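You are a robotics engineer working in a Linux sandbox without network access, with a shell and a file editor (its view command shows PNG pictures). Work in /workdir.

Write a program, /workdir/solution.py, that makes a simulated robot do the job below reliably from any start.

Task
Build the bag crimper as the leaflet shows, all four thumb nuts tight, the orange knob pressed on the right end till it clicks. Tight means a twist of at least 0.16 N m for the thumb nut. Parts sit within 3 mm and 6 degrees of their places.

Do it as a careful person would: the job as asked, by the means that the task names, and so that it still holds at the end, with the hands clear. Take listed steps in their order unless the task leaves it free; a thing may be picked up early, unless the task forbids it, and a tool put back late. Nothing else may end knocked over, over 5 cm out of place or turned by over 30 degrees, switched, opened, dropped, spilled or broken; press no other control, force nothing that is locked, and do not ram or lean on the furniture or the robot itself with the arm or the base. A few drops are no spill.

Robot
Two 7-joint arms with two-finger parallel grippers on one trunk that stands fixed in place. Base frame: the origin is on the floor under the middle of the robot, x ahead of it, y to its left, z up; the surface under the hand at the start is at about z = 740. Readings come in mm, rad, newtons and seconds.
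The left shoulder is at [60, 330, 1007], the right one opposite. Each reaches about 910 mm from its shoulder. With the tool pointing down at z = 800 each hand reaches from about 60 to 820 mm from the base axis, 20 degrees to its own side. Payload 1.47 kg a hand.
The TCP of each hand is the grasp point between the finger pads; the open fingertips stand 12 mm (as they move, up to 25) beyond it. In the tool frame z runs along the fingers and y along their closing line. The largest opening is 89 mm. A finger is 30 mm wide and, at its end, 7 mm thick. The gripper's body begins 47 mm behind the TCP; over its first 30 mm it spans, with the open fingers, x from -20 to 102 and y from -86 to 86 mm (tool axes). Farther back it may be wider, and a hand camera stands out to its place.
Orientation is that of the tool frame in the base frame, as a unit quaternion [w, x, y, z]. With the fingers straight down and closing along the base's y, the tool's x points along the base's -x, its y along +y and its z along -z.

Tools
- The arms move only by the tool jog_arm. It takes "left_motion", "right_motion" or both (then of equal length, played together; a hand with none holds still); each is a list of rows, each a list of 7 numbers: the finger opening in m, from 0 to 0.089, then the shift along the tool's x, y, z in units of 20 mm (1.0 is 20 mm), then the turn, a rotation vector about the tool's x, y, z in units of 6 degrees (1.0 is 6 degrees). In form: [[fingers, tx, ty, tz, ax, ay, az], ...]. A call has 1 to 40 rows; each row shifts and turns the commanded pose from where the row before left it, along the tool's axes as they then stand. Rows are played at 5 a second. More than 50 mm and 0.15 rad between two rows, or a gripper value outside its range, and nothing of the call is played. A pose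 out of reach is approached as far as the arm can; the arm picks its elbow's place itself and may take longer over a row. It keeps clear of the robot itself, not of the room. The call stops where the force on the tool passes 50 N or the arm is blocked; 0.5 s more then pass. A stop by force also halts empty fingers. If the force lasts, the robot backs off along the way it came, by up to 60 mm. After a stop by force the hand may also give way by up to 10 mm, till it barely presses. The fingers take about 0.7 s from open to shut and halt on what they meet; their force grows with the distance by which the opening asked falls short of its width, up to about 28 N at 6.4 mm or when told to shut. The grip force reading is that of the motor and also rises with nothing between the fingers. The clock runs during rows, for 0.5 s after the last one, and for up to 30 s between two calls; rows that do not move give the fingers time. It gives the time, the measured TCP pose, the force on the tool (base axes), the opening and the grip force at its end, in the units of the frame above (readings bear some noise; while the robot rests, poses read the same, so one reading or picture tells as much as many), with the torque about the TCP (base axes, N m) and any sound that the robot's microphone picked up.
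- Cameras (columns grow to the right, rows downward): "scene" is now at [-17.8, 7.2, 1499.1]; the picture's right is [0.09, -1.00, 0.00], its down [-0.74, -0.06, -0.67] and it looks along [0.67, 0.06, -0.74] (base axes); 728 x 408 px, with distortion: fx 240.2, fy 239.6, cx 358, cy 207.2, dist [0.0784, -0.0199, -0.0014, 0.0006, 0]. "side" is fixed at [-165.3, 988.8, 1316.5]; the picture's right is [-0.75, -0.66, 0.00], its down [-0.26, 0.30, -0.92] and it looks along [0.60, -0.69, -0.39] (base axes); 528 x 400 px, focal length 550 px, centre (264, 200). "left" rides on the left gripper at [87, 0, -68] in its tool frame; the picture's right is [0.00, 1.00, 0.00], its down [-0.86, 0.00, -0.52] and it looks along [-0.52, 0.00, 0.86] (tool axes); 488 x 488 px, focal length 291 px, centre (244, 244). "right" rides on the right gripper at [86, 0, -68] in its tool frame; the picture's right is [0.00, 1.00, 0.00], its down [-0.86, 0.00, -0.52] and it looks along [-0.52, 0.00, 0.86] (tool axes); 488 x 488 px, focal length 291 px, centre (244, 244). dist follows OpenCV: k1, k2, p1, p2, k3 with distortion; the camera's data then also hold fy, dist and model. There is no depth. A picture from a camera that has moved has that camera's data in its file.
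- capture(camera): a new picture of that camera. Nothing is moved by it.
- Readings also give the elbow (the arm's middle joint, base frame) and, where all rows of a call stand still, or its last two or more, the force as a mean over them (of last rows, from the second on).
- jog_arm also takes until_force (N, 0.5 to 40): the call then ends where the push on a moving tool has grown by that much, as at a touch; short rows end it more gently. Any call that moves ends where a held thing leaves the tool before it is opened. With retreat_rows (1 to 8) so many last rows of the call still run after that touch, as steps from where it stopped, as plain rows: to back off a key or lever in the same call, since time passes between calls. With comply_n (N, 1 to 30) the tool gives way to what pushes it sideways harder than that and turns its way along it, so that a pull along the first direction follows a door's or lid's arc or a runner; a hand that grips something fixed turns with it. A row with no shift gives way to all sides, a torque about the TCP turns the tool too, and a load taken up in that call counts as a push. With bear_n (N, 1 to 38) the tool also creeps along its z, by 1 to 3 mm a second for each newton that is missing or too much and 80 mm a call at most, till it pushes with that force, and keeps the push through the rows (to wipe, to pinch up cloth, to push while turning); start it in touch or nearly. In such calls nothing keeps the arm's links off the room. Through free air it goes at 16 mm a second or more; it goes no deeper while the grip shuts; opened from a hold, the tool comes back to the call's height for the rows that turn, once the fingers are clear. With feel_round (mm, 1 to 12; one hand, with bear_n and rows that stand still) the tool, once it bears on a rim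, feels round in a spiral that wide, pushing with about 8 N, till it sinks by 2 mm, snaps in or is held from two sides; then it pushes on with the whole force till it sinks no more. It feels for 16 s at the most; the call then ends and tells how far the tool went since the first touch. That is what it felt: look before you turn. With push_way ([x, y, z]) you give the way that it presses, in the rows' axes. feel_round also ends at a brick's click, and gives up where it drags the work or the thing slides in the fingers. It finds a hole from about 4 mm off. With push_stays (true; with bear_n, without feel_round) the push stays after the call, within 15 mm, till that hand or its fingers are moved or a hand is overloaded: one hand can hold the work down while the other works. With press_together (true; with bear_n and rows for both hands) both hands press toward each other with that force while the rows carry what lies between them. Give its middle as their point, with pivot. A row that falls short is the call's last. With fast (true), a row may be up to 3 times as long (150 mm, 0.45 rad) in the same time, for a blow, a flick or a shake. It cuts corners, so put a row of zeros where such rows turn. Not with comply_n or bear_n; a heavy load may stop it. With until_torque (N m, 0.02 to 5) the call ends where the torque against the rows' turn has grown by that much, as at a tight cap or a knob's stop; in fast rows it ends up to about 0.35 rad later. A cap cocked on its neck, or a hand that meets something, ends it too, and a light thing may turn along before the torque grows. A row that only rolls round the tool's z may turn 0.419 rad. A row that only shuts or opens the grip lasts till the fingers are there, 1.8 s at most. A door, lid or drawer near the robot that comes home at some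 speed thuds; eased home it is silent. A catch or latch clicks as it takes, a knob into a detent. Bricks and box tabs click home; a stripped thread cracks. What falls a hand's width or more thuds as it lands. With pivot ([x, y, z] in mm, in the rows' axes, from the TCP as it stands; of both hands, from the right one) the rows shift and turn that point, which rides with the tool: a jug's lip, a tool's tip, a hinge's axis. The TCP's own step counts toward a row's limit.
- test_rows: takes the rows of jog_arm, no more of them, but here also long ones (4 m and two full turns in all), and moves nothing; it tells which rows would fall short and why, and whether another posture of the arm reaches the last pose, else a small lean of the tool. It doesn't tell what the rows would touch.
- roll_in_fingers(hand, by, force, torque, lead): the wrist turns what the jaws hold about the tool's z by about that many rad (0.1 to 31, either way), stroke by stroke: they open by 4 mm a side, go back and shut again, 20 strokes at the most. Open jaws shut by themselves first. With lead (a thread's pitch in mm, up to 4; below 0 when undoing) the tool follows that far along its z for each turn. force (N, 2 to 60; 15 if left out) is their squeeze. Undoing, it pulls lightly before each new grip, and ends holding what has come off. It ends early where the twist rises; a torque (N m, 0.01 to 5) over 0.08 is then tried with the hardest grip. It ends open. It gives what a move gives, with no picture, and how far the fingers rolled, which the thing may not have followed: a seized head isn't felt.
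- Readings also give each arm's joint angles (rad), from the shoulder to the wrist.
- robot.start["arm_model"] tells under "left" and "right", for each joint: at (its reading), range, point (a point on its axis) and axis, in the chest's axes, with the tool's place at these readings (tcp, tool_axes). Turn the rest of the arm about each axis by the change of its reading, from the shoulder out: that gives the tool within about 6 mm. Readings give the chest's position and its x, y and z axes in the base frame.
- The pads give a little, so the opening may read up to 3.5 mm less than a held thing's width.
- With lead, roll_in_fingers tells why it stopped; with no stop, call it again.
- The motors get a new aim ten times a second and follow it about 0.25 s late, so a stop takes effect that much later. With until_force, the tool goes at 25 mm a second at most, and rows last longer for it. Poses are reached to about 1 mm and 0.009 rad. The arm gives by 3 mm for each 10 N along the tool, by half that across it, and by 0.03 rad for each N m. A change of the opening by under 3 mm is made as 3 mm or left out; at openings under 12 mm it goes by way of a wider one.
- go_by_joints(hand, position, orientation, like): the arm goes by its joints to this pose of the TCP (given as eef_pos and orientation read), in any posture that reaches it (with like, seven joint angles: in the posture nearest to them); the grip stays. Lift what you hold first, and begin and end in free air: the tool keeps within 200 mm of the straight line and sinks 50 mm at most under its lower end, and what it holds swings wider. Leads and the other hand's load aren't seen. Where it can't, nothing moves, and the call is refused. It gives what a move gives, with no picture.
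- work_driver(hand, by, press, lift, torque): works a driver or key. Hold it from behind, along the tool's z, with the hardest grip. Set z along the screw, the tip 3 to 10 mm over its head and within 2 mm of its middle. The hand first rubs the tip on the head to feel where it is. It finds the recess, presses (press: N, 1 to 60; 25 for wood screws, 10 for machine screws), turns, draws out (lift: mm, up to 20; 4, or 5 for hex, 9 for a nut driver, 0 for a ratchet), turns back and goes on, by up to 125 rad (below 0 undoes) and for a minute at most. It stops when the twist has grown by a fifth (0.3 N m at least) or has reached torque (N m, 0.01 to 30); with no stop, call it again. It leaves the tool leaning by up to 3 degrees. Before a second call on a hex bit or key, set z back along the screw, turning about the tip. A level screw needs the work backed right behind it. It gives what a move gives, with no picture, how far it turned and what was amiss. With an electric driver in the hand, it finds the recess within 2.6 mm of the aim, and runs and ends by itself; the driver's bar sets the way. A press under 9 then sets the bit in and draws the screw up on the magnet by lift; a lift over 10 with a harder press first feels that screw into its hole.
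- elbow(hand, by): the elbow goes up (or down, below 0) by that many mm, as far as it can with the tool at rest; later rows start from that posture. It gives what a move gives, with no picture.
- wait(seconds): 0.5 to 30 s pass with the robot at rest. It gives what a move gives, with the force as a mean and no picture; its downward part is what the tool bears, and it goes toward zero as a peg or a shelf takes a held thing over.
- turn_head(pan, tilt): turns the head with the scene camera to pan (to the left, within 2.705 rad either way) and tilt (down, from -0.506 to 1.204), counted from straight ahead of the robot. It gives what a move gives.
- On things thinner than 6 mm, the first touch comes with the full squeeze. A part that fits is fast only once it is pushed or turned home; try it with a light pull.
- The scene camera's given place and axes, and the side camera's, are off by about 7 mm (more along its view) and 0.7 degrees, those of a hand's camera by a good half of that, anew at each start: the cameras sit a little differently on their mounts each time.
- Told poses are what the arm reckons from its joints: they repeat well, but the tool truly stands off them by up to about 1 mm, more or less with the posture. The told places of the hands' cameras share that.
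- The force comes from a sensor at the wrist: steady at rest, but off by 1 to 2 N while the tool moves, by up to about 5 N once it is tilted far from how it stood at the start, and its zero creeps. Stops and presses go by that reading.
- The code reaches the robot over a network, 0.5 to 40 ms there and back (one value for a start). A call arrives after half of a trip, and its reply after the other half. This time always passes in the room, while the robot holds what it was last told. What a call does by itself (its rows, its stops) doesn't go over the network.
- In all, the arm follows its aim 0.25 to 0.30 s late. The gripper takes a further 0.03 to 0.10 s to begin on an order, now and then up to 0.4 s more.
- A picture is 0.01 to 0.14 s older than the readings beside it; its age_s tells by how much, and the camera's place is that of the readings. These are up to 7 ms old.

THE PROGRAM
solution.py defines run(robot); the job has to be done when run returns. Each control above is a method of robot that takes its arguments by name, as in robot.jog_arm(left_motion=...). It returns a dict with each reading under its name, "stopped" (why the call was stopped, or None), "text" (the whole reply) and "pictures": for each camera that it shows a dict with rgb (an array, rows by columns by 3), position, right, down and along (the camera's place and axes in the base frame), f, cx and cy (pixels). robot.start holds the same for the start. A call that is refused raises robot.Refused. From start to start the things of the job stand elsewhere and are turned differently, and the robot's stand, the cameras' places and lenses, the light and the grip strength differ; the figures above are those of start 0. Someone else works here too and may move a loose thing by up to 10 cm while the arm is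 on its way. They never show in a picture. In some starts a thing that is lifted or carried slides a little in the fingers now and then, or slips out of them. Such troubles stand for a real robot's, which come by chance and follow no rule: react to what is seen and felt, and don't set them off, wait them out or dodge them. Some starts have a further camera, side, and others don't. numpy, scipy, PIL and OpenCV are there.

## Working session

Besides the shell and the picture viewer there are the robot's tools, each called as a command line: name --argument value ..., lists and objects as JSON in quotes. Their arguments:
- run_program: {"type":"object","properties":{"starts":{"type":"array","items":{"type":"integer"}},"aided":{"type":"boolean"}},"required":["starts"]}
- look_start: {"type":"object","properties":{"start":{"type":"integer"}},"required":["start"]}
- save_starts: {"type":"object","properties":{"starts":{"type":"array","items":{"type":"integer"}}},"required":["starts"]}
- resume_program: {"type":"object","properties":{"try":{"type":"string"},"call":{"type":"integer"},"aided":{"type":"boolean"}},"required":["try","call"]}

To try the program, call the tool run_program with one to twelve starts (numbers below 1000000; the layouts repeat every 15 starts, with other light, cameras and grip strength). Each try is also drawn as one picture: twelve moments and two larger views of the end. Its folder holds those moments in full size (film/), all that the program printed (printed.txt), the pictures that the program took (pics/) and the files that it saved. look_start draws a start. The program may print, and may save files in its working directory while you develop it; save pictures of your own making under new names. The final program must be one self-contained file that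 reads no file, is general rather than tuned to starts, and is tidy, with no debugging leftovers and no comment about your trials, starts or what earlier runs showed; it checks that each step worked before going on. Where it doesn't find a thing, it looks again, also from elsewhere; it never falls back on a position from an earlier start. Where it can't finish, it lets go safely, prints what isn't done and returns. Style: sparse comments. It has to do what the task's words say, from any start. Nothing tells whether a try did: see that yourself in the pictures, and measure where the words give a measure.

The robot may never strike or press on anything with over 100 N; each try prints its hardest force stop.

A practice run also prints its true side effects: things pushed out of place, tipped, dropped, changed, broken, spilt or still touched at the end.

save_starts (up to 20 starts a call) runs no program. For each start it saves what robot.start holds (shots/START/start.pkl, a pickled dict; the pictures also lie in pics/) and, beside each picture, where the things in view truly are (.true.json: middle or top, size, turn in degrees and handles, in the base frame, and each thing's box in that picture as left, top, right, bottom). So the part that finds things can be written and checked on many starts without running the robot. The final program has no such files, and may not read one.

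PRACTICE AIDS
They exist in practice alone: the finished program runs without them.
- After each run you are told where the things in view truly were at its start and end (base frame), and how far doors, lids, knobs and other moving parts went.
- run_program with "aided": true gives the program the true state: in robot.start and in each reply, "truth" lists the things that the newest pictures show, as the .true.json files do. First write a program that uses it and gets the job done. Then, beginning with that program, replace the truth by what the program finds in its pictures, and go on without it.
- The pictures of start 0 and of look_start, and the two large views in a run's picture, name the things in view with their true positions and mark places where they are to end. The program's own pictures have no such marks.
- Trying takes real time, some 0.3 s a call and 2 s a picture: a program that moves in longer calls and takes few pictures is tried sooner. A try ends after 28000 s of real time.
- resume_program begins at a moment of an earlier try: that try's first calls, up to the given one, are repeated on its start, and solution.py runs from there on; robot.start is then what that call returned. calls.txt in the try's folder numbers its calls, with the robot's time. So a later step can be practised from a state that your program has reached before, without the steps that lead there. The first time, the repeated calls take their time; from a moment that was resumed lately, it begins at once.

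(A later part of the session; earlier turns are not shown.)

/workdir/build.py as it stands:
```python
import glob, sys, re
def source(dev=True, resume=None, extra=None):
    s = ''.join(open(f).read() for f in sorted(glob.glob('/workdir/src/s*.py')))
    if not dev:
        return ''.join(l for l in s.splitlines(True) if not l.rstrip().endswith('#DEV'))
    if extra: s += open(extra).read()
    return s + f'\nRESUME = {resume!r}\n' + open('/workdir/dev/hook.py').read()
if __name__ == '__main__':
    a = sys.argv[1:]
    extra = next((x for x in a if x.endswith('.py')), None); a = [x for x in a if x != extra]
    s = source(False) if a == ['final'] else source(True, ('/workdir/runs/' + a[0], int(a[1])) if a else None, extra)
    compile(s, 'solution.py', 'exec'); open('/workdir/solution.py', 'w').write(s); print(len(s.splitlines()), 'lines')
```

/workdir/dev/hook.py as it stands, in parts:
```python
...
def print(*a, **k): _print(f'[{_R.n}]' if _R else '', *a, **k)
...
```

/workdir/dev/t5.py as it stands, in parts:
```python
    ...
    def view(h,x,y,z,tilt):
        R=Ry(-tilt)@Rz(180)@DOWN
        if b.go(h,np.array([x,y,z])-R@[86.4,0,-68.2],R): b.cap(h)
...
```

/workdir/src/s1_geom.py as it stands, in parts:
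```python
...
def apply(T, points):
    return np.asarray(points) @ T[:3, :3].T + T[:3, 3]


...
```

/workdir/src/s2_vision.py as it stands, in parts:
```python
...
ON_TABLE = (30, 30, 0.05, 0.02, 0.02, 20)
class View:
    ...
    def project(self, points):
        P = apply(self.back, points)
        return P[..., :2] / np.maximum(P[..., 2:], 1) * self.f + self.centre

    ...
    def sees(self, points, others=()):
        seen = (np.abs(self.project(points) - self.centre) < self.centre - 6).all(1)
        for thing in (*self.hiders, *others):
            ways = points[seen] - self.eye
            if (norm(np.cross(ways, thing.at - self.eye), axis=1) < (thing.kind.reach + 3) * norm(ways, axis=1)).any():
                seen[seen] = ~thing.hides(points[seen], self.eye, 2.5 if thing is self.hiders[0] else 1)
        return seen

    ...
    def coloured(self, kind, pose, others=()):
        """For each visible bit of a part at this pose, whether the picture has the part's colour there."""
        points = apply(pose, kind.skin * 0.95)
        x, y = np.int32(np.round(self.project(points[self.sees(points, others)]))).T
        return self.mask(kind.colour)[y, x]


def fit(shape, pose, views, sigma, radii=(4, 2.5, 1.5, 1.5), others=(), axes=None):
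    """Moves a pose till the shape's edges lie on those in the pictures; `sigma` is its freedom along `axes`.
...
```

View /workdir/pics/v.png

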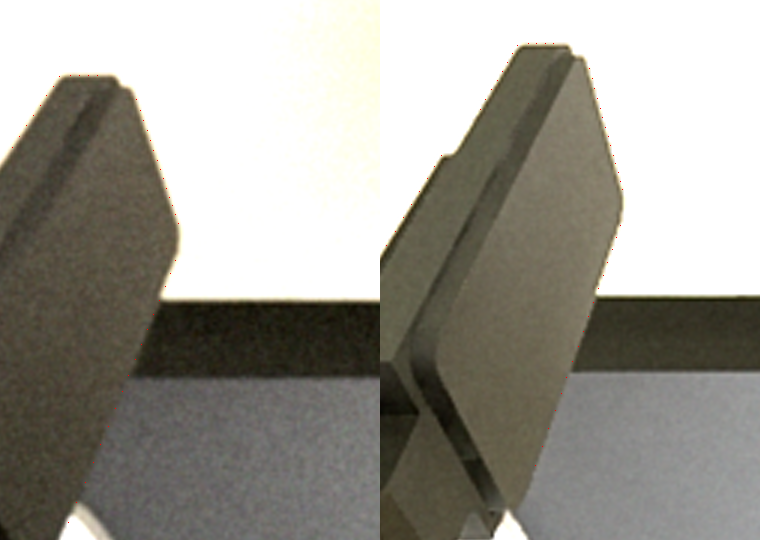

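```bash
cd /workdir && cat > dev/x5.py <<'EOF'
_j=judge
def judge(kind,pose,view,others,*a,**k):
    m,p=_j(kind,pose,view,others,*a,**k)
    if sys._getframe(1).f_code.co_name in('notice','check_load','<listcomp>'):
        c=view.coloured(kind,p,others)
        if len(c) and c.mean()<0.7:
            pts=apply(p,kind.skin*.95); x,y=np.int32(np.round(view.project(pts[view.sees(pts,others)]))).T
            px=view.image[::4,::4].reshape(-1,3); tab=np.median(px[px.sum(1)>=np.percentile(px.sum(1),65)],0)
            hsv=cv2.cvtColor(np.float32(view.image/tab*[1,.92,.8]),cv2.COLOR_RGB2HSV)[y,x]
            print('COL',kind.name,p[:3,3].round(),round(fit(kind,p,[view],ON_TABLE,(1.5,),others)[1],2),round(c.mean(),2),len(c),tab,np.percentile(hsv,[20,50,80],axis=0).T.round(2).tolist().__repr__()[:0],*np.percentile(hsv,[20,50,80],axis=0).T.round(2))
    return m,p
EOF
python dev/replay.py 009_start9 dev/x5.py | grep COL > /tmp/a & python dev/replay.py 009_start14 dev/x5.py | grep COL > /tmp/b; wait; cat /tmp/a /tmp/b | cut -c1-170
```

```text
[22] COL long axle roller [ 650. -277.  764.] 0.8 0.66 755 [222. 220. 200.]  [27.21 36.03 42.32] [0.09 0.17 0.21] [0.56 0.7  0.95]
[22] COL knob [ 434. -462.  752.] 0.93 0.0 212 [221. 219. 196.]  [21.95 22.46 23.04] [0.64 0.67 0.69] [0.9  1.05 1.08]
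[22] COL knob [ 432. -459.  752.] 0.95 0.3 212 [223. 220. 197.]  [20.65 21.8  22.57] [0.6  0.64 0.76] [0.61 0.99 1.09]
[22] COL double bearing [454. 296. 755.] 0.81 0.13 240 [219. 203. 172.]  [36.58 43.75 49.69] [0.4  0.48 0.57] [0.74 0.95 1.15]
[22] COL double bearing [456. 296. 755.] 0.72 0.48 240 [223. 207. 177.]  [34.46 36.82 39.08] [0.39 0.6  0.83] [0.5 0.6 0.7]
[22] COL bearing cover [539. 355. 749.] 0.88 0.65 176 [206. 189. 160.]  [222.72 225.11 229.94] [0.25 0.4  0.49] [0.73 0.77 0.86]
[22] COL lower bearing [466. 106. 755.] 0.9 0.6 240 [223. 207. 177.]  [20.66 30.36 35.24] [0.1  0.17 0.22] [0.34 0.37 0.5 ]
[22] COL spring sleeve [409. -41. 750.] 0.79 0.65 68 [223. 207. 177.]  [ 3.56  6.24 11.33] [0.47 0.59 0.68] [0.59 0.79 0.9 ]
[22] COL thumb nut [656. 149. 751.] 0.62 0.32 124 [220. 207. 186.]  [36.29 39.16 42.27] [0.21 0.24 0.27] [0.45 0.49 0.55]
[22] COL thumb nut [710. 268. 750.] 0.82 0.69 124 [206. 189. 160.]  [29.76 33.37 36.54] [0.09 0.11 0.15] [0.69 0.86 0.93]
[76] COL double bearing [555. 132. 755.] 0.81 0.58 240 [225. 207. 175.]  [35.36 37.81 39.58] [0.4  0.68 0.81] [0.62 0.74 0.84]
[76] COL spring sleeve [361.   3. 750.] 0.64 0.66 68 [225. 207. 175.]  [ 2.62  6.93 12.46] [0.41 0.62 0.72] [0.5  0.72 1.03]
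[22] COL long axle roller [ 572. -421.  764.] 0.88 0.58 729 [252. 233. 198.]  [33.68 39.46 45.64] [0.17 0.21 0.26] [0.52 0.63 0.71]
[22] COL double bearing [565. 146. 755.] 0.97 0.7 240 [243. 229. 197.]  [36.83 38.   38.93] [0.56 0.68 0.8 ] [0.58 0.72 0.81]
[22] COL bearing cover [ 449. -149.  749.] 1.0 0.65 124 [254. 241. 211.]  [221.25 223.64 227.45] [0.26 0.39 0.52] [0.57 0.69 0.79]
[22] COL lower bearing [797.  92. 755.] 0.96 0.64 195 [214. 201. 169.]  [31.91 35.87 40.27] [0.1  0.19 0.23] [0.21 0.33 0.48]
[22] COL lower bearing [ 414. -318.  755.] 0.93 0.68 240 [230. 211. 177.]  [16.66 31.05 35.13] [0.07 0.18 0.25] [0.36 0.39 0.43]
[22] COL spring sleeve [489. -91. 750.] 0.99 0.69 68 [238. 224. 192.]  [ 3.3   5.98 12.6 ] [0.46 0.68 0.73] [0.51 0.72 0.95]
[22] COL thumb nut [818. 162. 751.] 0.81 0.69 124 [243. 229. 197.]  [41.91 48.88 51.56] [0.22 0.25 0.26] [0.54 0.65 0.66]
[30] COL spring sleeve [485. -92. 933.] 0.59 0.46 48 [203. 185. 156.]  [3.73 5.9  7.77] [0.62 0.8  0.89] [0.16 0.33 0.43]
[30] COL spring sleeve [485. -92. 933.] 0.59 0.46 48 [203. 185. 156.]  [3.73 5.9  7.77] [0.62 0.8  0.89] [0.16 0.33 0.43]
[30] COL spring sleeve [485. -92. 933.] 0.61 0.46 48 [203. 185. 156.]  [4.07 6.19 7.77] [0.64 0.8  0.89] [0.16 0.32 0.43]
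[30] COL spring sleeve [492. -88. 942.] 0.51 0.35 48 [203. 185. 156.]  [ 4.29  6.39 21.98] [0.44 0.78 0.81] [0.19 0.4  0.47]
[30] COL spring sleeve [480. -96. 925.] 0.74 0.65 48 [203. 185. 156.]  [4.79 6.33 7.58] [0.66 0.8  0.85] [0.21 0.33 0.43]
[30] COL spring sleeve [481. -95. 926.] 0.43 0.65 48 [203. 185. 156.]  [4.34 6.41 7.98] [0.66 0.8  0.84] [0.2  0.34 0.43]
[30] COL spring sleeve [485. -92. 933.] 0.59 0.46 48 [203. 185. 156.]  [3.36 6.19 7.77] [0.62 0.8  0.89] [0.16 0.33 0.43]
[30] COL spring sleeve [488. -91. 927.] 0.31 0.48 48 [203. 185. 156.]  [ 5.81  6.8  36.09] [0.2  0.79 0.82] [0.23 0.42 0.99]
[30] COL spring sleeve [486. -92. 926.] 0.68 0.5 48 [203. 185. 156.]  [ 4.83  7.07 10.78] [0.59 0.8  0.83] [0.25 0.35 0.42]
[30] COL spring sleeve [488. -91. 926.] 0.31 0.46 48 [203. 185. 156.]  [ 5.76  6.79 36.1 ] [0.2  0.78 0.8 ] [0.28 0.43 1.01]
[30] COL spring sleeve [491. -89. 941.] 0.51 0.42 48 [203. 185. 156.]  [ 3.35  6.82 10.04] [0.47 0.78 0.82] [0.18 0.37 0.45]
[30] COL spring sleeve [494. -88. 944.] 0.61 0.4 48 [203. 185. 156.]  [ 1.62  6.34 10.71] [0.49 0.79 0.88] [0.14 0.36 0.45]
[30] COL spring sleeve [496. -87. 945.] 0.5 0.31 48 [203. 185. 156.]  [ 3.23  6.66 10.55] [0.46 0.77 0.81] [0.15 0.42 0.5 ]
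[30] COL spring sleeve [485. -92. 933.] 0.61 0.46 48 [203. 185. 156.]  [3.73 5.9  7.77] [0.62 0.8  0.89] [0.16 0.33 0.43]
[30] COL spring sleeve [485. -92. 933.] 0.61 0.46 48 [203. 185. 156.]  [4.07 6.19 7.77] [0.64 0.8  0.89] [0.16 0.32 0.43]
[30] COL spring sleeve [485. -93. 933.] 0.73 0.46 48 [203. 185. 156.]  [2.45 5.77 7.38] [0.58 0.79 0.85] [0.18 0.38 0.43]
[30] COL spring sleeve [480. -95. 925.] 0.45 0.67 48 [203. 185. 156.]  [3.73 6.36 8.25] [0.65 0.79 0.84] [0.2  0.34 0.43]
[30] COL spring sleeve [481. -95. 925.] 0.43 0.67 48 [203. 185. 156.]  [4.17 6.43 8.43] [0.65 0.8  0.84] [0.2  0.34 0.43]
[30] COL spring sleeve [479. -96. 924.] 0.69 0.65 48 [203. 185. 156.]  [4.37 6.24 7.77] [0.66 0.79 0.85] [0.21 0.33 0.43]
[30] COL spring sleeve [485. -92. 933.] 0.59 0.46 48 [203. 185. 156.]  [3.73 5.9  7.77] [0.62 0.8  0.89] [0.16 0.33 0.43]
[30] COL spring sleeve [489. -90. 936.] 0.51 0.42 48 [203. 185. 156.]  [2.82 6.53 8.32] [0.56 0.79 0.84] [0.16 0.35 0.43]
[30] COL spring sleeve [485. -92. 933.] 0.59 0.46 48 [203. 185. 156.]  [3.73 6.19 7.77] [0.62 0.8  0.89] [0.16 0.33 0.43]
[30] COL spring sleeve [492. -88. 931.] 0.29 0.42 48 [203. 185. 156.]  [ 5.91  7.24 35.31] [0.2  0.78 0.81] [0.24 0.42 1.01]
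[30] COL spring sleeve [488. -91. 930.] 0.68 0.44 48 [203. 185. 156.]  [ 5.34  7.55 11.39] [0.59 0.8  0.84] [0.21 0.35 0.42]
[30] COL spring sleeve [493. -88. 931.] 0.49 0.42 48 [203. 185. 156.]  [ 5.96  7.63 36.87] [0.19 0.76 0.8 ] [0.28 0.43 1.01]
[30] COL spring sleeve [506. -81. 942.] 0.43 0.19 68 [203. 185. 156.]  [ 7.13 35.57 37.9 ] [0.19 0.25 0.78] [0.17 0.73 1.01]
[30] COL spring sleeve [494. -88. 931.] 0.43 0.4 48 [203. 185. 156.]  [ 5.96  8.29 36.85] [0.19 0.73 0.8 ] [0.24 0.43 1.01]
[30] COL spring sleeve [498. -85. 934.] 0.37 0.33 49 [203. 185. 156.]  [ 6.5  16.49 36.87] [0.19 0.71 0.8 ] [0.28 0.45 1.02]
[39] COL bearing cover [ 449. -149.  749.] 0.98 0.69 176 [236. 216. 182.]  [221.26 222.33 226.12] [0.21 0.45 0.5 ] [0.42 0.78 0.9 ]
[39] COL lower bearing [ 413. -319.  755.] 0.98 0.52 200 [236. 216. 182.]  [15.57 32.47 35.88] [0.06 0.19 0.3 ] [0.19 0.41 0.53]
[39] COL spring sleeve [ 438. -200.  750.] 0.45 0.54 68 [236. 216. 182.]  [ 2.73  6.82 31.32] [0.22 0.67 0.77] [0.48 0.59 0.8 ]
[45] COL spring sleeve [ 527. -163.  933.] 0.63 0.61 38 [219. 200. 169.]  [2.71 5.53 7.36] [0.7 0.8 0.9] [0.2  0.36 0.46]
[45] COL spring sleeve [ 527. -163.  933.] 0.63 0.61 38 [219. 200. 169.]  [2.71 5.53 7.36] [0.7 0.8 0.9] [0.2  0.36 0.46]
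[45] COL spring sleeve [ 527. -163.  933.] 0.63 0.61 38 [219. 200. 169.]  [2.59 5.53 7.36] [0.7 0.8 0.9] [0.2  0.36 0.46]
[45] COL spring sleeve [ 527. -163.  933.] 0.73 0.58 38 [219. 200. 169.]  [4.01 5.85 7.52] [0.57 0.79 0.89] [0.22 0.37 0.46]
[45] COL spring sleeve [ 522. -165.  926.] 0.55 0.69 39 [219. 200. 169.]  [2.4  5.46 6.93] [0.76 0.79 0.84] [0.23 0.37 0.46]
[45] COL spring sleeve [ 522. -165.  926.] 0.62 0.69 39 [219. 200. 169.]  [2.12 5.95 7.34] [0.77 0.79 0.84] [0.23 0.37 0.46]
[45] COL spring sleeve [ 527. -163.  933.] 0.63 0.61 38 [219. 200. 169.]  [2.71 5.55 7.36] [0.7 0.8 0.9] [0.2  0.36 0.46]
[45] COL spring sleeve [ 532. -162.  928.] 0.32 0.61 38 [219. 200. 169.]  [ 5.3   6.52 35.67] [0.22 0.77 0.81] [0.32 0.42 0.98]
[45] COL spring sleeve [ 536. -161.  930.] 0.4 0.5 38 [219. 200. 169.]  [ 5.8   8.98 36.04] [0.2  0.77 0.8 ] [0.34 0.47 0.99]
[45] COL spring sleeve [ 533. -162.  930.] 0.46 0.5 38 [219. 200. 169.]  [ 5.04  7.81 36.47] [0.2  0.76 0.8 ] [0.33 0.47 0.99]
[45] COL spring sleeve [ 534. -162.  941.] 0.51 0.53 38 [219. 200. 169.]  [  4.92   6.22 355.2 ] [0.4  0.79 0.82] [0.27 0.37 0.47]
[45] COL spring sleeve [ 537. -161.  944.] 0.59 0.53 38 [219. 200. 169.]  [  4.09   6.8  229.17] [0.41 0.78 0.83] [0.24 0.38 0.47]
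[45] COL spring sleeve [ 535. -161.  943.] 0.61 0.53 38 [219. 200. 169.]  [  5.02   6.44 357.14] [0.4  0.78 0.82] [0.26 0.41 0.48]
[45] COL spring sleeve [ 527. -163.  933.] 0.63 0.61 38 [219. 200. 169.]  [2.71 5.53 7.36] [0.7 0.8 0.9] [0.2  0.36 0.46]
[45] COL spring sleeve [ 527. -163.  933.] 0.63 0.61 38 [219. 200. 169.]  [2.59 5.53 7.36] [0.7 0.8 0.9] [0.2  0.36 0.46]
[45] COL spring sleeve [ 527. -163.  933.] 0.71 0.58 38 [219. 200. 169.]  [4.01 5.85 7.52] [0.57 0.79 0.89] [0.22 0.37 0.46]
[45] COL spring sleeve [ 522. -165.  925.] 0.52 0.69 39 [219. 200. 169.]  [2.46 5.46 6.93] [0.76 0.79 0.84] [0.24 0.37 0.46]
[45] COL spring sleeve [ 522. -165.  926.] 0.55 0.69 39 [219. 200. 169.]  [2.4  5.91 7.1 ] [0.77 0.79 0.84] [0.23 0.37 0.46]
[45] COL spring sleeve [ 527. -163.  933.] 0.63 0.61 38 [219. 200. 169.]  [2.71 5.53 7.36] [0.7 0.8 0.9] [0.2  0.36 0.46]
[45] COL spring sleeve [ 523. -164.  927.] 0.52 0.69 39 [219. 200. 169.]  [2.12 6.04 7.1 ] [0.77 0.79 0.87] [0.23 0.37 0.46]
[45] COL spring sleeve [ 527. -163.  933.] 0.63 0.61 38 [219. 200. 169.]  [2.71 5.55 7.36] [0.7 0.8 0.9] [0.2  0.36 0.46]
[45] COL spring sleeve [ 532. -162.  928.] 0.32 0.61 38 [219. 200. 169.]  [ 5.36  6.52 35.67] [0.22 0.77 0.81] [0.32 0.42 0.98]
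[45] COL spring sleeve [ 538. -160.  933.] 0.49 0.47 38 [219. 200. 169.]  [ 5.86 12.5  36.17] [0.2  0.77 0.8 ] [0.34 0.45 0.99]
[45] COL spring sleeve [ 533. -162.  930.] 0.46 0.5 38 [219. 200. 169.]  [ 5.4   7.81 36.47] [0.2  0.76 0.81] [0.32 0.47 0.99]
[45] COL spring sleeve [ 535. -161.  929.] 0.4 0.56 39 [219. 200. 169.]  [ 5.42  7.76 34.82] [0.19 0.77 0.8 ] [0.33 0.46 0.99]
[45] COL spring sleeve [ 535. -161.  928.] 0.43 0.51 39 [219. 200. 169.]  [ 5.41  7.   35.71] [0.19 0.68 0.79] [0.35 0.48 0.99]
[45] COL spring sleeve [ 528. -163.  922.] 0.43 0.55 42 [219. 200. 169.]  [ 5.39  6.99 34.78] [0.19 0.75 0.79] [0.37 0.48 1.  ]
[54] COL lower bearing [ 414. -318.  755.] 1.0 0.33 240 [221. 202. 169.]  [12.   28.41 34.26] [0.06 0.15 0.3 ] [0.21 0.43 0.48]
[69] COL double bearing [564. 146. 755.] 0.94 0.65 240 [236. 223. 193.]  [35.28 37.66 38.85] [0.5  0.75 0.83] [0.59 0.66 0.69]
[69] COL bearing cover [301. -88. 749.] 0.91 0.69 144 [236. 223. 193.]  [220.7  221.66 227.24] [0.2  0.43 0.47] [0.52 0.87 0.99]
[75] COL spring sleeve [595.  66. 932.] 0.83 0.6 48 [254. 241. 209.]  [5.78 7.14 9.72] [0.74 0.77 0.82] [0.16 0.26 0.46]
[85] COL double bearing [ 764. -174.  755.] 0.97 0.69 239 [217. 199. 169.]  [35.72 39.36 40.63] [0.51 0.78 0.81] [0.55 0.71 0.99]
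[85] COL spring sleeve [ 400. -242.  750.] 0.95 0.63 68 [217. 199. 169.]  [ 5.44  8.31 15.44] [0.47 0.73 0.83] [0.39 0.46 0.69]
[91] COL spring sleeve [654. -47. 933.] 0.76 0.44 48 [211. 193. 164.]  [2.99 6.18 8.  ] [0.7  0.8  0.86] [0.15 0.31 0.47]
[91] COL spring sleeve [654. -47. 933.] 0.76 0.44 48 [211. 193. 164.]  [2.99 6.18 8.  ] [0.7  0.8  0.86] [0.15 0.31 0.47]
[91] COL spring sleeve [654. -47. 933.] 0.78 0.42 48 [211. 193. 164.]  [2.67 6.18 8.  ] [0.7  0.8  0.86] [0.16 0.31 0.46]
[91] COL spring sleeve [660. -43. 942.] 0.59 0.38 48 [211. 193. 164.]  [ 2.74  6.43 10.59] [0.47 0.78 0.83] [0.17 0.38 0.48]
[91] COL spring sleeve [648. -50. 925.] 0.71 0.69 48 [211. 193. 164.]  [4.35 6.48 7.66] [0.72 0.79 0.84] [0.21 0.31 0.47]
[91] COL spring sleeve [650. -49. 927.] 0.52 0.6 48 [211. 193. 164.]  [3.97 6.45 7.81] [0.65 0.79 0.82] [0.18 0.34 0.46]
[91] COL spring sleeve [654. -47. 933.] 0.71 0.44 48 [211. 193. 164.]  [2.99 6.18 7.99] [0.66 0.8  0.86] [0.15 0.32 0.47]
[91] COL spring sleeve [655. -46. 925.] 0.36 0.48 48 [211. 193. 164.]  [ 6.06  7.24 34.83] [0.21 0.79 0.81] [0.25 0.41 0.97]
[91] COL spring sleeve [654. -46. 926.] 0.66 0.52 48 [211. 193. 164.]  [ 4.87  7.49 12.77] [0.65 0.79 0.82] [0.25 0.36 0.44]
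[91] COL spring sleeve [655. -46. 926.] 0.38 0.46 48 [211. 193. 164.]  [ 5.81  7.19 36.22] [0.21 0.79 0.82] [0.24 0.43 0.97]
[91] COL spring sleeve [660. -43. 941.] 0.49 0.44 48 [211. 193. 164.]  [3.54 6.73 8.94] [0.53 0.79 0.81] [0.18 0.36 0.48]
[91] COL spring sleeve [662. -42. 944.] 0.61 0.38 48 [211. 193. 164.]  [3.16 6.4  8.8 ] [0.54 0.79 0.86] [0.13 0.34 0.48]
[91] COL spring sleeve [663. -41. 945.] 0.68 0.35 48 [211. 193. 164.]  [3.33 6.53 9.33] [0.48 0.79 0.82] [0.15 0.38 0.49]
[91] COL spring sleeve [654. -47. 933.] 0.76 0.44 48 [211. 193. 164.]  [2.99 6.18 8.  ] [0.7  0.8  0.86] [0.15 0.31 0.47]
[91] COL spring sleeve [654. -47. 933.] 0.78 0.44 48 [211. 193. 164.]  [2.99 6.18 8.  ] [0.7  0.8  0.86] [0.16 0.32 0.47]
[91] COL spring sleeve [654. -47. 933.] 0.68 0.44 48 [211. 193. 164.]  [3.16 6.32 8.03] [0.61 0.79 0.82] [0.17 0.36 0.47]
[91] COL spring sleeve [648. -50. 925.] 0.71 0.69 48 [211. 193. 164.]  [4.1  6.43 7.51] [0.72 0.79 0.84] [0.21 0.31 0.47]
[91] COL spring sleeve [650. -49. 926.] 0.52 0.6 48 [211. 193. 164.]  [3.84 6.58 7.81] [0.64 0.8  0.82] [0.2  0.35 0.47]
[91] COL spring sleeve [654. -47. 933.] 0.73 0.44 48 [211. 193. 164.]  [2.99 6.18 8.  ] [0.7  0.8  0.86] [0.15 0.31 0.47]
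[91] COL spring sleeve [658. -44. 937.] 0.56 0.42 48 [211. 193. 164.]  [3.24 6.58 9.31] [0.61 0.79 0.86] [0.15 0.34 0.44]
[91] COL spring sleeve [654. -47. 933.] 0.76 0.44 48 [211. 193. 164.]  [2.99 6.18 7.99] [0.66 0.8  0.86] [0.15 0.32 0.47]
[91] COL spring sleeve [659. -44. 930.] 0.32 0.44 48 [211. 193. 164.]  [ 5.95  7.24 36.65] [0.2  0.78 0.81] [0.26 0.44 0.97]
[91] COL spring sleeve [657. -45. 931.] 0.68 0.44 48 [211. 193. 164.]  [ 3.93  7.56 12.41] [0.65 0.8  0.87] [0.21 0.34 0.44]
[91] COL spring sleeve [661. -43. 931.] 0.34 0.46 48 [211. 193. 164.]  [ 5.51  7.19 36.28] [0.2  0.78 0.8 ] [0.26 0.46 0.97]
[91] COL spring sleeve [674. -35. 941.] 0.36 0.21 68 [211. 193. 164.]  [ 7.12 36.01 37.63] [0.2  0.21 0.79] [0.17 0.9  0.98]
[91] COL spring sleeve [661. -42. 930.] 0.38 0.4 48 [211. 193. 164.]  [ 6.53  9.84 37.46] [0.2  0.63 0.8 ] [0.26 0.47 0.98]
[91] COL spring sleeve [670. -37. 938.] 0.21 0.27 55 [211. 193. 164.]  [ 6.55 34.75 37.32] [0.2  0.48 0.8 ] [0.26 0.48 0.98]
[123] COL double bearing [ 765. -173.  755.] 0.85 0.2 240 [249. 235. 203.]  [37.27 45.52 54.3 ] [0.29 0.47 0.63] [0.6  0.95 1.02]
[123] COL thumb nut [818. 163. 750.] 0.81 0.52 124 [249. 235. 203.]  [42.82 44.9  46.89] [0.23 0.25 0.26] [0.5  0.52 0.53]
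[138] COL double bearing [565. 146. 755.] 0.97 0.54 240 [236. 222. 189.]  [35.66 38.53 56.81] [0.47 0.68 0.77] [0.5  0.71 1.08]
[138] COL spring sleeve [663.  98. 750.] 0.96 0.69 68 [236. 222. 189.]  [ 3.23  6.98 11.62] [0.5  0.62 0.74] [0.45 0.64 0.93]
[147] COL lower bearing [537.  67. 906.] 0.92 0.69 120 [229. 216. 186.]  [ 36.45  55.7  253.76] [0.03 0.14 0.24] [0.19 0.24 0.33]
[172] COL pink roller [ 594. -484.  764.] 0.78 0.66 722 [252. 234. 198.]  [ 34.28 338.46 346.45] [0.42 0.58 0.67] [0.65 0.75 0.98]
[172] COL long axle roller [ 571. -421.  764.] 0.85 0.49 728 [255. 242. 207.]  [30.3  35.49 39.8 ] [0.2  0.24 0.29] [0.56 0.66 0.74]
[172] COL spring sleeve [663.  97. 750.] 1.0 0.66 68 [210. 198. 166.]  [ 2.79  6.69 10.67] [0.51 0.64 0.78] [0.46 0.6  0.99]
[172] COL spring sleeve [ 438. -279.  750.] 0.55 0.0 68 [255. 242. 207.]  [20.16 29.71 31.05] [0.17 0.27 0.29] [0.24 0.52 0.68]
[172] COL spring sleeve [ 442. -281.  750.] 0.59 0.0 68 [252. 231. 194.]  [32.49 33.65 35.14] [0.22 0.23 0.24] [0.63 0.76 0.81]
[172] COL spring sleeve [ 440. -284.  750.] 0.35 0.0 49 [235. 217. 191.]  [35.92 37.1  38.51] [0.31 0.33 0.43] [0.15 0.47 0.55]
```

```bash
cd /workdir && wc -l src/*.py && cat build.py && cat src/s1_geom.py
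```

```text
  279 src/s1_geom.py
  254 src/s2_vision.py
  120 src/s3_arm.py
  115 src/s4_plan.py
  487 src/s5_job.py
 1255 total
import glob, sys, re
def source(dev=True, resume=None, extra=None):
    s = ''.join(open(f).read() for f in sorted(glob.glob('/workdir/src/s*.py')))
    if not dev:
        return ''.join(l for l in s.splitlines(True) if not l.rstrip().endswith('#DEV'))
    if extra: s += open(extra).read()
    return s + f'\nRESUME = {resume!r}\n' + open('/workdir/dev/hook.py').read()
if __name__ == '__main__':
    a = sys.argv[1:]
    extra = next((x for x in a if x.endswith('.py')), None); a = [x for x in a if x != extra]
    s = source(False) if a == ['final'] else source(True, ('/workdir/runs/' + a[0], int(a[1])) if a else None, extra)
    compile(s, 'solution.py', 'exec'); open('/workdir/solution.py', 'w').write(s); print(len(s.splitlines()), 'lines')
"""Builds the bag crimper from its leaflet. Lengths are in mm, poses are 4x4 matrices in the base frame."""
import itertools

import cv2
import numpy as np
from scipy.optimize import least_squares
from scipy.spatial.transform import Rotation

inv, norm = np.linalg.inv, np.linalg.norm
TABLE = 740.0


class Trouble(Exception):
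    pass


# ---------------------------------------------------------------- geometry

def frame(p=(0, 0, 0), R=None):
    T = np.eye(4)
    T[:3, 3] = p
    if R is not None:
        T[:3, :3] = R
    return T


def shift(x=0, y=0, z=0):
    return frame((x, y, z))


def turn(axis, degrees):
    return frame(R=cv2.Rodrigues(np.radians(degrees) * np.eye(3)['xyz'.index(axis)])[0])


def nudge(x):
    return frame(x[:3], cv2.Rodrigues(np.radians(np.asarray(x[3:], float)))[0])


def apply(T, points):
    return np.asarray(points) @ T[:3, :3].T + T[:3, 3]


def rotation_between(A, B):
    return np.degrees(Rotation.from_matrix(B[:3, :3] @ A[:3, :3].T).as_rotvec())


def heading(T):
    return np.degrees(np.arctan2(T[1, 0], T[0, 0]))


def wrap(degrees, period=360):
    return (degrees + period / 2) % period - period / 2


def spread(half, step):
    n = max(1, round(2 * half / step))
    return ((np.arange(n) + 0.5) / n * 2 - 1) * half


class Solid:
    """A box, or a cylinder along `axis`; with `cut` it is a hole. `fillet` rounds a box's upright edges."""

    def __init__(self, centre, size, axis=None, cut=False, fillet=0):
        self.centre, self.half = np.array(centre, float), np.array(size, float) / 2
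        self.axis, self.cut, self.fillet = axis, cut, fillet
        self.corners = self.centre + self.half * np.array(list(itertools.product((-1, 1), repeat=3)))
        if axis is None:
            self.lines = self._box_edges()
        else:
            self.across = [(axis + 1) % 3, (axis + 2) % 3]
            self.radius = self.half[self.across[0]]
            self.lines = self._rims(max(20, round(self.radius * 3)))
            self.corners = self._rims(16)[0]
            if cut:
                self.lines = self._with_sides(np.arange(4) * np.pi / 2)

    def _box_edges(self):
        points, tangents = [], []
        for a in range(2 if self.fillet else 3):
            along = np.outer(spread(self.half[a] - self.fillet - 1, 2 + self.half[a] / 30), np.eye(3)[a])
            for corner in self.corners[self.corners[:, a] < self.centre[a]]:
                points.append(corner + self.half[a] * np.eye(3)[a] + along)
                tangents.append(np.tile(np.eye(3)[a], (len(along), 1)))
        return np.vstack(points), np.vstack(tangents)

    def _rims(self, n):
        t = np.arange(n) * 2 * np.pi / n
        ring, axes = np.c_[np.cos(t), np.sin(t)], np.eye(3)[self.across]
        end = self.half[self.axis] * np.eye(3)[self.axis]
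        points = self.centre + self.radius * ring @ axes
        return np.vstack([points - end, points + end]), np.tile(ring[:, ::-1] * (-1, 1) @ axes, (2, 1))

    def _with_sides(self, angles):
        axis = np.eye(3)[self.axis]
        along = np.outer(spread(self.half[self.axis] - 1, 2 + self.half[self.axis] / 30), axis)
        sides = self.centre + self.radius * np.c_[np.cos(angles), np.sin(angles)] @ np.eye(3)[self.across]
        return (np.vstack([self.lines[0], *(sides[:, None] + along)]),
                np.vstack([self.lines[1], np.tile(axis, (len(angles) * len(along), 1))]))

    def edges(self, eye):
        if self.axis is None or self.cut:
            return self.lines
        d = (eye - self.centre)[self.across]
        return self._with_sides(np.arctan2(d[1], d[0]) + np.array([-1, 1]) * np.arccos(min(1, self.radius / norm(d))))

    def distance(self, points):
        d = np.abs(points - self.centre)
        if self.axis is None:
            d = d - self.half
        else:
            d = np.c_[d[:, self.axis] - self.half[self.axis], norm(d[:, self.across], axis=1) - self.radius]
        return norm(np.maximum(d, 0), axis=1) + np.minimum(d.max(1), 0)

    def hides(self, points, eye, margin):
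        start, way = points - self.centre, eye - points + 1e-7
        a, b = (-self.half - margin - start) / way, (self.half + margin - start) / way
        enter, leave = np.minimum(a, b).max(1), np.maximum(a, b).min(1)
        if self.axis is not None:
            start, way = start[:, self.across], way[:, self.across]
            a, b = (way * way).sum(1), (way * start).sum(1)
            root = np.sqrt(np.maximum(b * b - a * ((start * start).sum(1) - (self.radius + margin) ** 2), 0))
            enter, leave = np.maximum(enter, (-b - root) / a), np.minimum(leave, (root - b) / a)
        return (enter < leave) & (leave > 0) & (enter < 1)

    def skin(self, step):
        grids = [np.linspace(-1, 1, int(np.ceil(2 * h / step)) + 1) for h in self.half]
        points = np.stack(np.meshgrid(*grids), -1).reshape(-1, 3)
        points = points[np.abs(points).max(1) == 1]
        if self.axis is not None:
            points[:, self.across] /= np.maximum(norm(points[:, self.across], axis=1), 1)[:, None]
        return self.centre + points * self.half


def box(x, y, z, at=(0, 0, 0), fillet=0):
    return Solid(at, (x, y, z), fillet=fillet)


def drum(diameter, length, at=(0, 0, 0), axis=2, cut=False):
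    size = [diameter] * 3
    size[axis] = length
    return Solid(at, size, axis, cut)


def span(x0, x1, y0, y1, z0, z1):
    return box(x1 - x0, abs(y1 - y0), z1 - z0, ((x0 + x1) / 2, (y0 + y1) / 2, (z0 + z1) / 2))


class Shape:
    def __init__(self, solids):
        self.solids = solids
        self.body = [s for s in solids if not s.cut]
        self.corners = np.vstack([s.corners for s in self.body])
        self.reach = norm(self.corners, axis=1).max()

    def distance(self, points):
        return np.min([s.distance(points) for s in self.body], 0)

    def hides(self, points, eye, margin):
        return np.any([s.hides(points, eye, margin) for s in self.body], 0)

    def outline(self, eye):
        """Points and tangents of the edges that an eye at this place sees."""
        points, tangents = [], []
        for solid in self.solids:
            P, T = solid.edges(eye)
            keep = np.abs(self.distance(P)) < 0.1 if solid.cut else np.ones(len(P), bool)
            for other in self.solids:
                if other is not solid and (other.cut or not solid.cut):
                    keep &= other.distance(P) > 0.1
            points.append(P[keep])
            tangents.append(T[keep])
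        points, tangents = np.vstack(points), np.vstack(tangents)
        seen = ~self.hides(points, eye, -0.15)
        return points[seen], tangents[seen]


# ---------------------------------------------------------------- the kit

UPRIGHT, FLIPPED, ON_SIDE, ON_END = np.eye(4), turn('x', 180), turn('x', 90), turn('y', 90)
HALF_TURNS = [np.eye(4), turn('z', 180)]
ROW_Y, STUD_TOP, PIN_TOP = 22, 140, 30
STUDS = [(x, ROW_Y + y) for x in (-85, 85) for y in (28, -28)]


class Kind(Shape):
    """A sort of part: its shape, the ways it can lie on the table, and the turns that leave it unchanged."""

    def __init__(self, name, colour, count, solids, rests=(UPRIGHT,), alike=HALF_TURNS, spin=None):
        super().__init__(solids)
        self.name, self.colour, self.count, self.alike, self.spin = name, colour, count, alike, spin
        self.rests = [shift(z=-apply(R, self.corners)[:, 2].min()) @ R for R in rests]
        self.skin = np.vstack([s.skin(6) for s in self.body])
        self.half = self.body[0].half

    def headings(self, rest, step):
        """The turns about the vertical that give different poses of a part lying this way."""
        if self.spin is not None and abs(rest[2, self.spin]) > 0.9:
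            return [0]
        halved = any(np.allclose(turn('z', 180) @ rest, rest @ A, atol=0.01) for A in self.alike)
        return np.arange(0, 180 if halved else 360, step)


class Thing:
    def __init__(self, kind, pose):
        self.kind, self.pose = kind, pose

    @property
    def at(self):
        return self.pose[:3, 3]

    def distance(self, points):
        return self.kind.distance(apply(inv(self.pose), points))

    def hides(self, points, eye, margin):
        back = inv(self.pose)
        return self.kind.hides(apply(back, points), apply(back, eye), margin)


def bearing(height, grooves):
    return ([box(76, 18, height)] + [drum(9.2, height, (x, 0, 0), cut=True) for x in (-28, 28)]
            + [drum(11, 18, (0, 0, side * height / 2), axis=1, cut=True) for side in grooves])


def roller(long_end):
    return [drum(29, 147.5, axis=0), drum(9, long_end + 98, ((long_end - 98) / 2, 0, 0), axis=0)]


ANY_REST = (UPRIGHT, FLIPPED, ON_SIDE, ON_END)
ANY_WAY = HALF_TURNS + [FLIPPED, turn('y', 180)]
BASE = Kind('base', 'teal', 1, [box(219.5, 149.5, 15.3, (0, 0, 10.35), fillet=10)]
            + [drum(7.8, STUD_TOP - 18.5, (x, y, STUD_TOP / 2 + 8.75)) for x, y in STUDS]
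            + [drum(6, PIN_TOP - 18, (x, -22, PIN_TOP / 2 + 9)) for x in (-45, 45)], alike=[UPRIGHT])
BASE.rests = [UPRIGHT]
LOWER = Kind('lower bearing', 'black', 2, bearing(30, [1]), ANY_REST)
DOUBLE = Kind('double bearing', 'gold', 2, bearing(30, [1, -1]), (UPRIGHT, ON_SIDE, ON_END), ANY_WAY)
COVER = Kind('bearing cover', 'blue', 2, bearing(18, [-1]), ANY_REST)
DRIVE = Kind('long axle roller', 'steel', 1, roller(122), alike=[UPRIGHT], spin=0)
PINK = Kind('pink roller', 'pink', 1, roller(98), spin=0)
FEED = Kind('feed block', 'wood', 1, [box(140, 40, 44)] + [drum(7.2, 14, (x, 0, -15), cut=True) for x in (-45, 45)],
            ANY_REST)
SLEEVE = Kind('spring sleeve', 'red', 4, [drum(18, 20), drum(9.2, 20, cut=True)], (UPRIGHT, ON_SIDE),
              [UPRIGHT, FLIPPED], spin=2)
BRIDGE = Kind('bridge', 'teal', 1, [box(170, 28, 14)] + [box(24, 80, 14, (x, 0, 0), fillet=9) for x in (-85, 85)]
              + [drum(9.2, 14, (x, y - ROW_Y, 0), cut=True) for x, y in STUDS], alike=ANY_WAY)
NUT = Kind('thumb nut', 'steel', 4, [drum(27, 11), drum(13.2, 5, (0, 0, -8)), drum(9, 16, (0, 0, -2.5), cut=True)],
           (UPRIGHT, FLIPPED, ON_SIDE), [UPRIGHT], spin=2)
KNOB = Kind('knob', 'orange', 1, [drum(40.4, 23.5), drum(9, 14, (0, 0, -4.75), cut=True)], (UPRIGHT, FLIPPED, ON_SIDE),
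            [UPRIGHT], spin=2)
for kind in (DRIVE, PINK):
    kind.rests.insert(0, shift(z=24))
KINDS = [BASE, BRIDGE, PINK, DRIVE, FEED, KNOB, DOUBLE, COVER, LOWER, SLEEVE, NUT]


# ---------------------------------------------------------------- the hand

OPEN = 89
DOWN = turn('y', 180)
MOUNT = shift(86.4, 0, -68.2) @ turn('y', -31.09) @ turn('z', 90)
PALM = [span(-21, 21, -50, 50, -77, -47), span(-30, 30, -50, 50, -110, -77), span(-38, 38, -48, 48, -150, -110),
        span(-42, 42, -42, 42, -260, -150), span(-58, -30, -17, 17, -120, -79)]
CAMERA = [span(74, 108, -15, 15, -100, -64), span(35, 80, -6, 6, -125, -88)]
HANDS = {}


def fingertip(opening):
    return np.sqrt(55 ** 2 - (opening / 2 - 9) ** 2) - 30


def hand_shape(opening):
    """What hides things from the hand's camera, and the points of the whole hand for clearance checks."""
    opening = round(opening)
    if opening not in HANDS:
        y, z = opening / 2, fingertip(opening)
        fingers = [span(-x, x, side * y0, side * y1, z - z0, z - z1) for side in (-1, 1) for x, y0, y1, z0, z1 in (
            (15.5, y, y + 7, 10, 0), (15.5, y, y + 12.5, 40, 10), (15.5, y, y + 20, 52, 40),
            (15.5, y, y + 32, 66, 46), (9, y + 10, min(y + 53, 87), 85, 58))]
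        skin = [s.skin(6) for s in fingers] + [s.skin(9) for s in PALM[:1] + CAMERA] + [s.skin(14) for s in PALM[1:]]
        HANDS[opening] = Shape(fingers + PALM[:1]), np.vstack(skin)
    return HANDS[opening]
```

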